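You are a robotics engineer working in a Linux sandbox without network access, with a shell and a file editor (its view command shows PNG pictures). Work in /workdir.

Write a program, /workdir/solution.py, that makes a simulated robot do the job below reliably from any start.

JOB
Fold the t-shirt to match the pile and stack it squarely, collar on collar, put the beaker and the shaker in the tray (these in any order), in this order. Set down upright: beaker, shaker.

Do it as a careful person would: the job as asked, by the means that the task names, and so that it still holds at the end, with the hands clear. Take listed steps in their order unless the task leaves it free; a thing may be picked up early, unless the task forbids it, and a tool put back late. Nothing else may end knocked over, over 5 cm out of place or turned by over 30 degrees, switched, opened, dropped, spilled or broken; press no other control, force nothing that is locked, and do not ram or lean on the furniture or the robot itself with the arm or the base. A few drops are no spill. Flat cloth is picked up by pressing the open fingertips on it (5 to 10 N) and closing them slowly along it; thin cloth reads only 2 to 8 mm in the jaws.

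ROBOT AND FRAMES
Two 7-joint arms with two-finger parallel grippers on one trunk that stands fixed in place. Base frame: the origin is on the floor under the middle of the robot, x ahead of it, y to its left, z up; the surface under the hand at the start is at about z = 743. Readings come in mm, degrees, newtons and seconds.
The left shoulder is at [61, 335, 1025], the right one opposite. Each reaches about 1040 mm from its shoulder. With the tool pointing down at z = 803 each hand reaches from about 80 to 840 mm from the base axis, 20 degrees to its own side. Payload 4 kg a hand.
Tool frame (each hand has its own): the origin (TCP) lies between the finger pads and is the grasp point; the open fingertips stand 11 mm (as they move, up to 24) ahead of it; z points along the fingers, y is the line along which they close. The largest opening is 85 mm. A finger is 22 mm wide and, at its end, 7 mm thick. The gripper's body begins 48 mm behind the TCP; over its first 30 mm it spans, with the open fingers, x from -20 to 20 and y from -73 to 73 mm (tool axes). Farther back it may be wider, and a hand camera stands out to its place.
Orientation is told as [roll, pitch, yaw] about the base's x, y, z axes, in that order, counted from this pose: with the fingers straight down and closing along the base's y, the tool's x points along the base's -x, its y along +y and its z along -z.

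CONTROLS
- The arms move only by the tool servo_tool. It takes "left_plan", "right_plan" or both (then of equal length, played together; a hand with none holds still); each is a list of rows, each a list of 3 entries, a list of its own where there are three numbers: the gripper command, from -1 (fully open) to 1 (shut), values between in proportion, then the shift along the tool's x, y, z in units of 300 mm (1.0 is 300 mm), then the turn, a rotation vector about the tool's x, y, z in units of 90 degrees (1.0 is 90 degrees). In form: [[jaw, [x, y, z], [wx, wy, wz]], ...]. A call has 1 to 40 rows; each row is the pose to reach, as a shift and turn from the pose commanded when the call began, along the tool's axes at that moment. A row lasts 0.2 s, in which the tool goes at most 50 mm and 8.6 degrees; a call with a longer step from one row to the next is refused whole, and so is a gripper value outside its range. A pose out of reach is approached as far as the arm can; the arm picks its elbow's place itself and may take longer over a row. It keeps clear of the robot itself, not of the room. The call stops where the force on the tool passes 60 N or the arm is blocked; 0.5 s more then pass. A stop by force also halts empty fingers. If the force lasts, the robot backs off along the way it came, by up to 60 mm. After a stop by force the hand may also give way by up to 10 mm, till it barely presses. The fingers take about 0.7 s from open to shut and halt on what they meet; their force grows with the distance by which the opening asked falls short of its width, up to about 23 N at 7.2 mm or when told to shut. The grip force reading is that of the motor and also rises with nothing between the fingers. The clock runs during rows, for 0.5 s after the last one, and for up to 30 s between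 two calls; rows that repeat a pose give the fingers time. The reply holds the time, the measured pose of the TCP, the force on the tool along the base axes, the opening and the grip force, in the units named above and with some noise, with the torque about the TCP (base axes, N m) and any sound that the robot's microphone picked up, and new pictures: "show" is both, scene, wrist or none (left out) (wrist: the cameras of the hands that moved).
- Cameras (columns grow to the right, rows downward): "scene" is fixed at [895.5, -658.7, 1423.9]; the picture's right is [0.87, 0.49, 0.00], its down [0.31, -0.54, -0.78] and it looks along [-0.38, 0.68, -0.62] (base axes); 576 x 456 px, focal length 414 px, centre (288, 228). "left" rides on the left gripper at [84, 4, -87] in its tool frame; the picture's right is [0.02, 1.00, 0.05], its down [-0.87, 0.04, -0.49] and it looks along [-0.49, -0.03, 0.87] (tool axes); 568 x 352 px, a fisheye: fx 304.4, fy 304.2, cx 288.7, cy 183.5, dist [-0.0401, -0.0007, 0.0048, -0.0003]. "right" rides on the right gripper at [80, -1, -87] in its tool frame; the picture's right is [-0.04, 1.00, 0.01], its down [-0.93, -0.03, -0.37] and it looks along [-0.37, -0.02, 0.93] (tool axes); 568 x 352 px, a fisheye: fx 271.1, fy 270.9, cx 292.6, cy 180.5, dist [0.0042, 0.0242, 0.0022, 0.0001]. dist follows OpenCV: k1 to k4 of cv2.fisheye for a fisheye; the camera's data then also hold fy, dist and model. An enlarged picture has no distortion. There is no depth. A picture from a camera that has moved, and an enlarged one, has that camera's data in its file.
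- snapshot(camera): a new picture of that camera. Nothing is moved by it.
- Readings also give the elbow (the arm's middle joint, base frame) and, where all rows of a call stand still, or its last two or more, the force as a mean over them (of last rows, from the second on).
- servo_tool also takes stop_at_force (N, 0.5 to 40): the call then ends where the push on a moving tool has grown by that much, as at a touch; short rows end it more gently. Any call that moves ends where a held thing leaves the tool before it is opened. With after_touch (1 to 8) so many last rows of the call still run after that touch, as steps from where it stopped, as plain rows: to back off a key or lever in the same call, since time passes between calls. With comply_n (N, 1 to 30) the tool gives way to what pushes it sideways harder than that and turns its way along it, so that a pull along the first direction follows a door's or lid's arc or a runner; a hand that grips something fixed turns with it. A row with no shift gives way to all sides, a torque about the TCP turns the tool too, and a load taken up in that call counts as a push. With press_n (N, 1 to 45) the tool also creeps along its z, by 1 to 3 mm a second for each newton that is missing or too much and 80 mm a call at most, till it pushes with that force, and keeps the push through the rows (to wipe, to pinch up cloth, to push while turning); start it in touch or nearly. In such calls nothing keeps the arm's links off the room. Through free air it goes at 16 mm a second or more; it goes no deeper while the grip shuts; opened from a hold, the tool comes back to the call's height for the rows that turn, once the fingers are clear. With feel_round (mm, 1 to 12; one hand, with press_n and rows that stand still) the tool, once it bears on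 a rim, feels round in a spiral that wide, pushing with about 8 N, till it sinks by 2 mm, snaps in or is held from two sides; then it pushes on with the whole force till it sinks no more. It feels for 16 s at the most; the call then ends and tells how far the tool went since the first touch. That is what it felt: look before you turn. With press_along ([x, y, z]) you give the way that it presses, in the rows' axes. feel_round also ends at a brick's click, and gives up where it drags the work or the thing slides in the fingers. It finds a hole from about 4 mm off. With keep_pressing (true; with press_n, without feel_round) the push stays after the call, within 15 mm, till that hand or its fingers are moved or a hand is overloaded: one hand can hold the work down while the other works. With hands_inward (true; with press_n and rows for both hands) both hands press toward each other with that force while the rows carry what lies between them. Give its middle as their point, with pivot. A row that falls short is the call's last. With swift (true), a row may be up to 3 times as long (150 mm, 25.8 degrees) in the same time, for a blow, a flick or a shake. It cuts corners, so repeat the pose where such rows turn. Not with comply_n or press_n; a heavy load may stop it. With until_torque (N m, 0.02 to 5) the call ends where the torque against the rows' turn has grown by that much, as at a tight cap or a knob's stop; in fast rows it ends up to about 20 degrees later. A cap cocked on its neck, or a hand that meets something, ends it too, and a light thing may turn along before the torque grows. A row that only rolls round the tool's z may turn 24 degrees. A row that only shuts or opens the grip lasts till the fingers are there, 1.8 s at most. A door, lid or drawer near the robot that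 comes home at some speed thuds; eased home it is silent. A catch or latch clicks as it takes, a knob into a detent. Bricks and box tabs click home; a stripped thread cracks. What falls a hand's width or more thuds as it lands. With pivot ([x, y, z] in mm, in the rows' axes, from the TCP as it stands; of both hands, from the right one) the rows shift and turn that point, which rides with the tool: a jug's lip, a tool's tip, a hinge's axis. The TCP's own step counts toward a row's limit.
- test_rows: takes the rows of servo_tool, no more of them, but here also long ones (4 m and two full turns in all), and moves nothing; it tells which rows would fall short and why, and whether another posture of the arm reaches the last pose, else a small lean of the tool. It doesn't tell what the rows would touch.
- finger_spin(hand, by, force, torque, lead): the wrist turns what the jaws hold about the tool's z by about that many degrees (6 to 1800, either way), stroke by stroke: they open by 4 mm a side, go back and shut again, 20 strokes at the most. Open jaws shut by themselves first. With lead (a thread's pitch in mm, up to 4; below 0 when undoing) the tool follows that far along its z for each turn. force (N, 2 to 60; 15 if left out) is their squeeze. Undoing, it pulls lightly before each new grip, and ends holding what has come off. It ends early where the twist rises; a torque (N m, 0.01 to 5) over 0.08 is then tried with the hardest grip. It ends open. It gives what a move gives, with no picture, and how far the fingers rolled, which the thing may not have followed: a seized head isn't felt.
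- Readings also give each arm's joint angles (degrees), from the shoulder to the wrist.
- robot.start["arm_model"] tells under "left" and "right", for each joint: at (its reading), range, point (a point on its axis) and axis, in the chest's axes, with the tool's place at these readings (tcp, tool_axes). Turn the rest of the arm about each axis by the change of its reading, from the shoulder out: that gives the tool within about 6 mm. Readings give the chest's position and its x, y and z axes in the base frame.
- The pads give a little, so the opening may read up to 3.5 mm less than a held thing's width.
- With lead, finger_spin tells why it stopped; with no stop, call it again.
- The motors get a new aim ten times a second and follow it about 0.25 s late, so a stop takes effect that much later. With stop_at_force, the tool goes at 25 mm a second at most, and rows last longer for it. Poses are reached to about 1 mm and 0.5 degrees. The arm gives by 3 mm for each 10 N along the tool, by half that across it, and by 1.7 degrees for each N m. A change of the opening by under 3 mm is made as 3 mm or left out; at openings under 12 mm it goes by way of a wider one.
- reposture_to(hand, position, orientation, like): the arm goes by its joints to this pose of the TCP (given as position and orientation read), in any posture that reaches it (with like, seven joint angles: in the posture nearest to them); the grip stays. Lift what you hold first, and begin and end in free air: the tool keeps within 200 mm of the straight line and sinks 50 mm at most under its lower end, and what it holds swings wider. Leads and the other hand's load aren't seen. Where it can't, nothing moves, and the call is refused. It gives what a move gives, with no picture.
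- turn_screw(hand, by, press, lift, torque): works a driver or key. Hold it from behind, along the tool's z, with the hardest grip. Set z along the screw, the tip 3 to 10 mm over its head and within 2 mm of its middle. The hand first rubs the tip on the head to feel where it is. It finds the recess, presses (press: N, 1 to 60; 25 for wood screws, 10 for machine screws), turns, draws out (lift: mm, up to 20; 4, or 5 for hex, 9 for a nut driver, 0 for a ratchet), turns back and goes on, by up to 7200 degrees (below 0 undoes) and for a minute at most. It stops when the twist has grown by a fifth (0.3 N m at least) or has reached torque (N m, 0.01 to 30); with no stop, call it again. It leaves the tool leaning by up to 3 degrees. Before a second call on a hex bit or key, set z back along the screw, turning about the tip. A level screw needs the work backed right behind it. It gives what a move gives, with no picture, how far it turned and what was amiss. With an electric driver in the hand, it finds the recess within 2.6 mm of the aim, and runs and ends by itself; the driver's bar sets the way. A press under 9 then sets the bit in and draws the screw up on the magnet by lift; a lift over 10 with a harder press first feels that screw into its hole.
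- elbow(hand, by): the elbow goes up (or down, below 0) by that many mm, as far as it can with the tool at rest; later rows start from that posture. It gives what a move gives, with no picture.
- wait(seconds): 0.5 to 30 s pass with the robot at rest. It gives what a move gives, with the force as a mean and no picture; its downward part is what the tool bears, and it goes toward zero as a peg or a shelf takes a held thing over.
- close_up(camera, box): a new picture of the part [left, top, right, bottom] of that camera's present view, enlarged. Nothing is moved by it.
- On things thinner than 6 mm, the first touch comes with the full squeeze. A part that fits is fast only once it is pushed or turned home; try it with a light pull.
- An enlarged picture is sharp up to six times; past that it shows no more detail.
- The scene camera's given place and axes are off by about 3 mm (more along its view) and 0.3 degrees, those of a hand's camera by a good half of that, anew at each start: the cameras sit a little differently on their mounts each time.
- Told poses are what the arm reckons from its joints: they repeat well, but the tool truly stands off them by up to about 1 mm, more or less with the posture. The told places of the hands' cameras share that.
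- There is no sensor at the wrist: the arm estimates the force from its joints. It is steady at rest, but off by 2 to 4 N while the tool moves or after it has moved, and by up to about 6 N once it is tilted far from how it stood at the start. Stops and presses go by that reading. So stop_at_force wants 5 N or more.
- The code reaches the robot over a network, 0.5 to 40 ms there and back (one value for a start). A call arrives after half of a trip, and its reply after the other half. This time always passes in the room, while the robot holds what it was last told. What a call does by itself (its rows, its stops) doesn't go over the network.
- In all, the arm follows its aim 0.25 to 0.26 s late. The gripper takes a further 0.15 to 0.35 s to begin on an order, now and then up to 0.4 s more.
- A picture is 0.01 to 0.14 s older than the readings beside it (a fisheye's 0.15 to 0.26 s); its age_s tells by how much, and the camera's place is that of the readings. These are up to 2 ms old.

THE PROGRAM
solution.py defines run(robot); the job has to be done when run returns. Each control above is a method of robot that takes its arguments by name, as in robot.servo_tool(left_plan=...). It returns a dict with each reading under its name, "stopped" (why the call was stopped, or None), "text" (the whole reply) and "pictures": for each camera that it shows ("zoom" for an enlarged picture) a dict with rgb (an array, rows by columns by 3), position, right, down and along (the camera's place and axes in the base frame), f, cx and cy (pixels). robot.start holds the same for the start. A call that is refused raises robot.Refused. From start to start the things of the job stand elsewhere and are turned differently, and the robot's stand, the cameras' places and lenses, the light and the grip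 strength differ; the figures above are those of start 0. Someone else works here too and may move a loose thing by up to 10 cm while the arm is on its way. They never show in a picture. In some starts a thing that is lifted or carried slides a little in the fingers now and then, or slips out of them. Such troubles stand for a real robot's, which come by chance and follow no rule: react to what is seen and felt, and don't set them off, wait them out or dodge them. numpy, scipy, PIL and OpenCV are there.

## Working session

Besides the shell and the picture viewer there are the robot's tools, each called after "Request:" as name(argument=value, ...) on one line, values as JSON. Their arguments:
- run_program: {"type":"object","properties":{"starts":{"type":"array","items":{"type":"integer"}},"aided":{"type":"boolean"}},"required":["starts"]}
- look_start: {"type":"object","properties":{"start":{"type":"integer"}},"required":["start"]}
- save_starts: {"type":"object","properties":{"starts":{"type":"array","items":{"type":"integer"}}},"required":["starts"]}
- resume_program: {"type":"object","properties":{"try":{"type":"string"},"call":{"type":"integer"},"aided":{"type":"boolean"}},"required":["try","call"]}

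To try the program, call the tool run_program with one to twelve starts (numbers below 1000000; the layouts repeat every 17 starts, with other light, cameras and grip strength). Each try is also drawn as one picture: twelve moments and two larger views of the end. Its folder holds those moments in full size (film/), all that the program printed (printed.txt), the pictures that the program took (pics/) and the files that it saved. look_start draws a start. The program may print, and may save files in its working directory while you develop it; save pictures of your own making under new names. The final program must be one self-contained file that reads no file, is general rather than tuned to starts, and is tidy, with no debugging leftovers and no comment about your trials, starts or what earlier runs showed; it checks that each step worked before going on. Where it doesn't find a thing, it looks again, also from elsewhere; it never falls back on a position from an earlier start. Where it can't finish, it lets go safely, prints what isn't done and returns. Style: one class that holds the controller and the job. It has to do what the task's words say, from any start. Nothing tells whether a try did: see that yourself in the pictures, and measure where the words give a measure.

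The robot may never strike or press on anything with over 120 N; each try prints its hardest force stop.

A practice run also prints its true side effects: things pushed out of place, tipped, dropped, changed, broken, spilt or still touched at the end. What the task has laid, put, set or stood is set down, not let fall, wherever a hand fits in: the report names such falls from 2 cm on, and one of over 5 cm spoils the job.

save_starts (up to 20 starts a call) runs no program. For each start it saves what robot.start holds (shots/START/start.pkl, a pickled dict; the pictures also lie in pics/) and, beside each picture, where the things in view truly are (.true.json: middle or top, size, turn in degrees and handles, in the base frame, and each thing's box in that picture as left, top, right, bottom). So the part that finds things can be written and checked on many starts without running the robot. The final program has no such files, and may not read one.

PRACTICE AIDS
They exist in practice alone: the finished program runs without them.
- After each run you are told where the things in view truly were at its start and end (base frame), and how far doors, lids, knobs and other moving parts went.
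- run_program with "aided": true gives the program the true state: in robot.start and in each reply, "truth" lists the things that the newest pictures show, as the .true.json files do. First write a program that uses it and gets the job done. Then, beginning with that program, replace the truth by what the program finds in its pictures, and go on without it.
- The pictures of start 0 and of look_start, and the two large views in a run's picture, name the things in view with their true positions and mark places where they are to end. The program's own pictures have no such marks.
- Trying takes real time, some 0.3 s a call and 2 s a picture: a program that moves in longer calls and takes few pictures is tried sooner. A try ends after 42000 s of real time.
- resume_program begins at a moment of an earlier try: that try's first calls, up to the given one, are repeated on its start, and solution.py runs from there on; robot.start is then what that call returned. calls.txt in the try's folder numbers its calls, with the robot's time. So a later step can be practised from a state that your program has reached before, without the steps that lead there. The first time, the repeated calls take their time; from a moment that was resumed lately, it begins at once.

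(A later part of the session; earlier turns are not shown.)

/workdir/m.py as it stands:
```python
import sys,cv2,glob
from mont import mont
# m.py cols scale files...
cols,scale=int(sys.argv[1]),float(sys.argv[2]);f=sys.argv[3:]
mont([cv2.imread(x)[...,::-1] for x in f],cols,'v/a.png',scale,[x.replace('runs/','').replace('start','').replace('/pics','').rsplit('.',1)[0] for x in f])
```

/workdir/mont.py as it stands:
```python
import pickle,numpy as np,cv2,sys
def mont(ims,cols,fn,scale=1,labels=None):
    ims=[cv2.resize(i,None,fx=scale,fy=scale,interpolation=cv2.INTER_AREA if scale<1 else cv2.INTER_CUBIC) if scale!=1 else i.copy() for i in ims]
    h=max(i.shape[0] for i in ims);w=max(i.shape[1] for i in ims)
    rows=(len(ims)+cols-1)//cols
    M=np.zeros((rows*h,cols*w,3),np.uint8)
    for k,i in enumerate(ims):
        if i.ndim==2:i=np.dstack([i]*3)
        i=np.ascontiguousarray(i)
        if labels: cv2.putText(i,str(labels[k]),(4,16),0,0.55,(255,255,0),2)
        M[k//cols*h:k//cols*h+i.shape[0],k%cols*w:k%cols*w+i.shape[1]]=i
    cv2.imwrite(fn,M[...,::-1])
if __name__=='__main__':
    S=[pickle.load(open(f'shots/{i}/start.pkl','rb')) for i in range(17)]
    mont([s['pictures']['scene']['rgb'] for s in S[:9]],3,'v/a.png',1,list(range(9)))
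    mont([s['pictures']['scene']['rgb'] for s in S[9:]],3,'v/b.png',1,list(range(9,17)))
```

View /workdir/runs/025_start62/film.png

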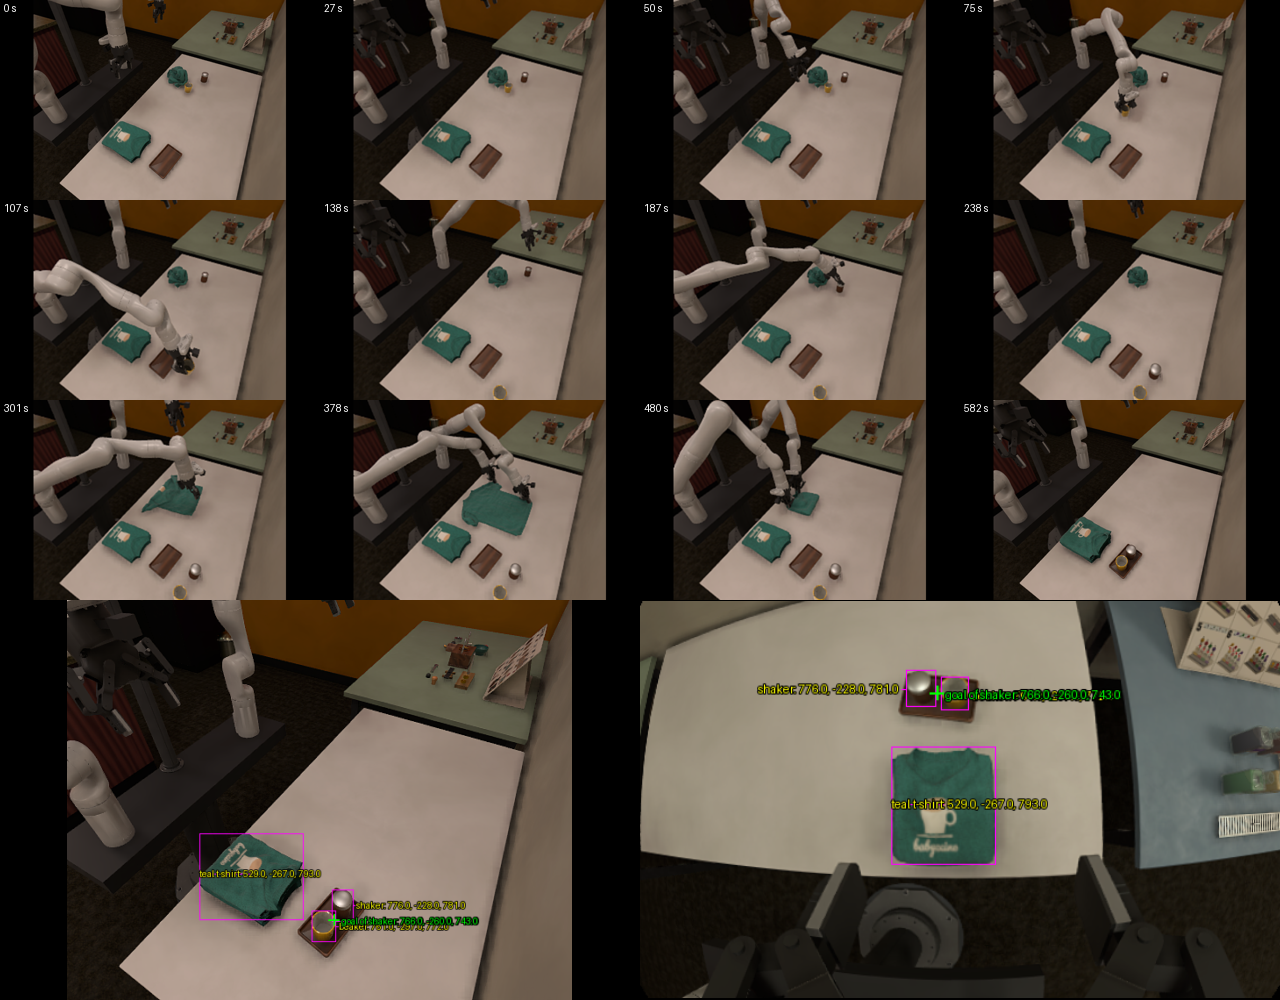

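```bash
cd /workdir && sed -n 75,125p runs/025_start62/calls.txt | tr '\n' ';' | cut -c1-2000; echo; sed -n 930,1070p solution.py; python m.py 4 0.55 runs/025_start62/pics/{091,094,098,101,104,108,111}_zoom.png
```

```text
75 134.5 s close_up;76 137.1 s servo_tool;77 138.1 s wait;78 138.1 s close_up;79 139.9 s servo_tool;80 140.9 s wait;81 141.0 s close_up;82 142.7 s servo_tool;83 143.7 s wait;84 143.8 s close_up;85 145.2 s servo_tool;86 146.2 s wait;87 146.3 s close_up;88 147.9 s servo_tool;89 148.9 s wait;90 148.9 s close_up;91 153.1 s servo_tool;92 156.5 s servo_tool;93 157.2 s servo_tool;94 158.5 s servo_tool;95 163.5 s servo_tool;96 164.5 s wait;97 165.8 s servo_tool;98 167.6 s servo_tool;99 169.5 s servo_tool;100 170.5 s wait;101 170.6 s snapshot;102 170.7 s snapshot;103 171.5 s servo_tool;104 173.4 s servo_tool;105 174.4 s wait;106 174.4 s close_up;107 176.5 s servo_tool;108 178.2 s servo_tool;109 179.2 s wait;110 179.2 s close_up;111 180.8 s servo_tool;112 183.9 s servo_tool;113 184.9 s wait;114 185.0 s close_up;115 186.8 s servo_tool;116 187.8 s wait;117 188.9 s wait;118 188.9 s close_up;119 192.9 s servo_tool;120 196.1 s servo_tool;121 196.9 s servo_tool;122 198.3 s servo_tool;123 206.9 s servo_tool;124 211.8 s servo_tool;125 212.8 s wait;

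        if place is None:
            raise Trouble(f"the {name} was not found standing")
        self.cups[name] = place

    def see_lying(self, hand, name):
        """The bearing from foot to top of a cup that lies on its side; None if it does not.

        The beaker's top is the end with the sharp corners, the shaker's the one with the shiny cap.
        """
        radius = self.radii[name]
        for _ in range(2):
            self.travel(**{hand: self.overhead(hand, self.cups[name], 200)})
            view = self.look(hand, self.cups[name], 130, radius)
            mask = view[name] | (view["brown"] & (clearance_map(self.places["tray"]) > 16) & (name == "shaker"))
            mask = morph(mask & self.table & ~self.tall_things(name), cv2.MORPH_CLOSE, 12)
            parts = blobs(morph(mask, cv2.MORPH_OPEN, 12), 1.8 * radius ** 2)
            if not parts:
                return None
            body = hull(mask & morph(parts[0], cv2.MORPH_DILATE, 10))
            centre = self.cups[name] = middle(body)
        border = outline(body) - centre

        def extent(angle):
            return (border @ heading(angle)).max()

        def streaks(angle):
            band = np.dstack(np.mgrid[5:12:2, -0.8 * radius:0.8 * radius:2]) + [extent(angle), 0]
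            return np.ptp(sample(view["rgb"][..., 1], centre + turned(band, angle)).mean(0))

        if name == "beaker":
            top = max(range(0, 360, 3), key=lambda angle: extent(angle + 45) + extent(angle - 45) - extent(angle) / 2)
        else:
            top = max(bearing(rectangle(border)[1]) + np.arange(0, 360, 90), key=streaks)
        self.cups[name] = centre + (LYING_SHARE * self.cup_height(name) - extent(top + 180)) * heading(top)
        return top

    def tall_things(self, apart_from):
        """A map of what a low hand must keep off."""
        mask = self.places["pile"] | self.places.get("shirt", False)
        for name, place in self.cups.items():
            if name != apart_from:
                mask = mask | (np.linalg.norm(GRID - place, axis=-1) < 32)
        return mask

    def cup_holds(self, hand, point, rotations, room):
        """Poses with a point between the pads, one for each rotation of the hand, and their merits."""
        poses = np.zeros((len(rotations), 7))
        poses[:, TURN:GAP], poses[:, GAP] = rotations.as_euler("ZYX", degrees=True) * [1, -1, 1], OPEN
        off_line = wrap(poses[:, TURN] - self.azimuth(hand, point))
        poses[:, TURN], axes = self.azimuth(hand, point) + off_line, tool_axes(poses)
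        poses[:, :3] = point + PAD * axes[..., 2]
        fingers = point + box_corners((-14, 14), (-68, -45, 45, 68), (0,)) @ axes.transpose(0, 2, 1)
        balls, ease = self.arm_balls(hand, poses), self.ease(hand, poses)
        heights = balls[..., 2] - ARM_RADII - self.table_z
        space = np.c_[sample(room, fingers), np.maximum(sample(room, balls) - ARM_RADII + 25, heights - 60)].min(1)
        merits = (np.minimum(space, 35) + np.minimum(ease, 8) - np.abs(off_line) / 15
                  - np.abs(poses[:, LEAN]) / 4 - np.abs(poses[:, ROLL]))
        possible = (ease > 0) & (space > 4) & (heights.min(1) > 4) & (poses[:, LEAN] > -42)
        return poses, np.where(possible, merits, -np.inf)

    def low_route(self, hand, start, goal, room):
        """Corners of a way across the table that keeps off tall things and within reach."""
        step = 5
        points, space = GRID[::step, ::step], room[::step, ::step]
        reach = np.linalg.norm(points - self.shoulder[hand][:2], axis=-1)
        limit = max(700, *(distance(end, self.shoulder[hand][:2]) for end in (start, goal)))
        inside = clearance_map(~self.table)[::step, ::step]
        cost = (1 + (np.maximum(95 - space, 0) / 14) ** 3 + np.maximum(reach - limit, 0) / 4
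                + np.maximum(60 - inside, 0)).ravel()
        index = np.arange(cost.size).reshape(space.shape)
        pairs = [(index[1:], index[:-1]), (index[:, 1:], index[:, :-1]),
                 (index[1:, 1:], index[:-1, :-1]), (index[1:, :-1], index[:-1, 1:])]
        a, b = (np.concatenate([pair[k].ravel() for pair in pairs]) for k in (0, 1))
        points = points.reshape(-1, 2)
        weights = (cost[a] + cost[b]) * np.linalg.norm(points[a] - points[b], axis=1)
        first, node = (np.linalg.norm(points - end, axis=1).argmin() for end in (start, goal))
        _, before = dijkstra(coo_matrix((weights, (a, b)), (cost.size,) * 2), directed=False,
                             indices=first, return_predecessors=True)
        route = [goal]
        while node != first:
            node = before[node]
            route.append(points[node])
        return cv2.approxPolyDP(np.float32([start, *route[::-1]]), 10, False)[:, 0]

    def plan_carry(self, hand, name, goal, holds=UPRIGHT_HOLDS, changes=SPINS, heights=None):
        """Poses that take a cup low over the table to a goal and whether that way is free; None if this hand cannot.

        The hand begins in one of the rotations given as holds, and undergoes one of the changes on its
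        way. The heights are those of the gripped point at the start and at the goal.
        """
        room = clearance_map(self.tall_things(name))
        route = self.low_route(hand, self.cups[name], goal, np.minimum(room, clearance_map(self.places["tray"]) + 45))
        route = np.vstack([resample(route, 22), goal])
        heights = heights or [GRIP_SHARE * self.cup_height(name)] * 2
        route = np.c_[route, self.table_z + np.linspace(*heights, len(route))]
        shares = np.clip(np.linspace(-0.3, 1.3, len(route)), 0, 1)[:, None]
        (firsts, merits), best, best_merit = self.cup_holds(hand, route[0], holds, room), None, -np.inf
        for index in np.flatnonzero(np.isfinite(merits)):
            lasts, gains = self.cup_holds(hand, route[-1], changes * holds[index], room)
            gains -= np.abs(lasts[:, TURN] - firsts[index, TURN]) / 20
            for end in np.argsort(-gains)[:3]:
                path = firsts[index] + shares * (lasts[end] - firsts[index])
                path[:, :3] = route + PAD * tool_axes(path)[..., 2]
                if merits[index] + gains[end] > best_merit and self.ease(hand, path).min() > -2:
                    best, best_merit = (path, sample(room, route).min() > 30), merits[index] + gains[end]
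        return best

    def grip_cup(self, hand, name, grip):
        """Come down on a cup from above it and close the fingers; tells whether they hold it."""
        self.move(speed=25, stop_at_force=9, **{hand: grip})
        if self.at[hand][Z] > grip[Z] + 10:
            return False
        self.ease_gap(hand, np.linspace(OPEN, 2 * self.radii[name] - 12, 7))
        self.set_gap(0, hand)
        if self.gap(hand) < 35:
            self.set_gap(OPEN, hand)
        return self.holds(hand)

    def put_cup(self, hand, name, path, free):
        """Carry the gripped cup along a path, lower it till it touches and let go."""
        width, floor, hover = self.gap(hand), path[-1][Z], changed(path[-1], gap=0, up=CUP_LIFT)
        lifted = [changed(at, gap=0, up=CUP_LIFT if free else 125) for at in path]
        for speed, part in ((60, lifted[:1]), (100, [*lifted[1:], hover])):
            if self.gap(hand) > width - 15:
                self.move(speed=speed, **{hand: part})
        self.rest()
        held, arrived = self.gap(hand) > width - 15, self.arrived(hand, hover)
        self.cups[name] = (self.at[hand][:3] - PAD * tool_axes(self.at[hand])[:, 2])[:2]
        if held and sample(self.places["tray"], path[[0, -1]]).tolist() == [False, True] and not self.tray_below(hand):
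            self.put_cup(hand, name, path[::-1], free)
            raise Trouble("the tray has been moved")
        if held:
            self.move(speed=12, stop_at_force=6, **{hand: changed(self.at[hand], z=floor - 12)})
            self.ease_gap(hand, np.linspace(width - 4, min(width + 20, OPEN), 5))
            self.rest()
        self.move(speed=100, **{hand: [changed(self.at[hand], up=50), self.above(hand, self.at[hand], 150)]})
        if not (held and arrived):
            raise Trouble(f"the {name} did not get to its place")

    def tray_below(self, hand):
        """Whether the tray's rim still shows where it was seen, around the cups that hide parts of it."""
```

View /workdir/v/a.png

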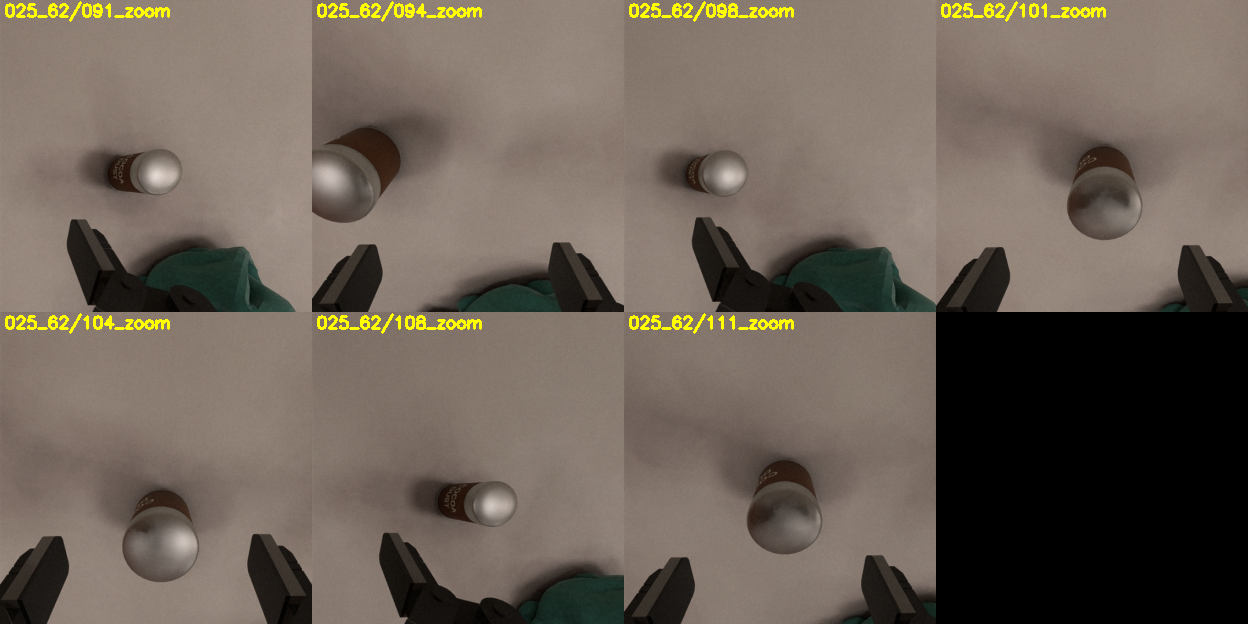

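```bash
cd /workdir && grep -n "^CUP_LIFT\|^ATTEMPTS\|^TRIES" solution.py; python m.py 3 0.7 runs/025_start62/pics/{124_left,125_right,129_zoom,134_zoom,138_zoom,143_zoom}.png; sed -n '/def persist/,$p' solution.py
```

```text
35:CUP_LIFT = 40.0             # how high a cup is carried: over the tray's rim, with room to fall clear of the fingers
    def persist(self, step, tries):
        """Do a step and tell whether it worked; when it goes wrong, let go, look afresh and try it again."""
        for attempt in range(tries):
            try:
                if attempt and self.pile:
                    self.release()
                    self.take_stock()
                    for name in CUPS:
                        self.stand_up(name)
                step()
                return True
            except (Trouble, self.robot.Refused, ValueError, LookupError, TypeError) as trouble:
                self.report(trouble)
        return False

    def release(self):
        """Set down whatever a hand still holds, and open both."""
        for hand in filter(self.holds, HANDS):
            self.move(speed=25, stop_at_force=6, **{hand: changed(self.at[hand], z=self.table_z + 15)})
        self.set_gap(OPEN, *HANDS)

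    def work(self):
        """Do the whole job, take the hands away and print how it ended."""
        surveyed = self.persist(self.survey, 3)
        shirt_done = surveyed and self.persist(self.clear_the_table, 5) and self.persist(self.fold_and_stack, 7)
        cups_done = surveyed and self.persist(self.fill_tray, 6)
        try:
            self.release()
            self.go_home(*HANDS)
        except (Trouble, self.robot.Refused) as trouble:
            print(f"The hands are not back home: {trouble}.")
        print("Done:" if shirt_done else "Not done:", "folding the t-shirt and stacking it squarely on the pile.")
        print("Done:" if cups_done else "Not done:", "standing the beaker and the shaker in the tray.")


def run(robot):
    Job(robot).work()
```

View /workdir/v/a.png

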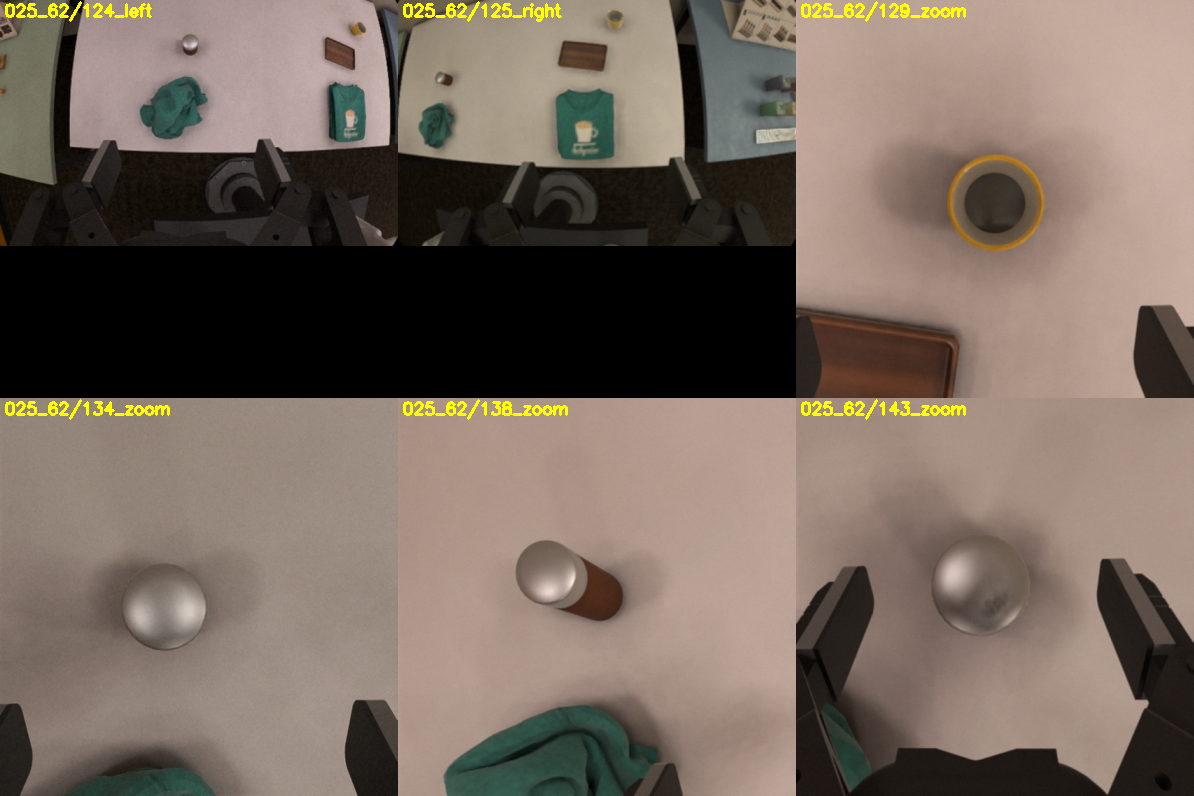

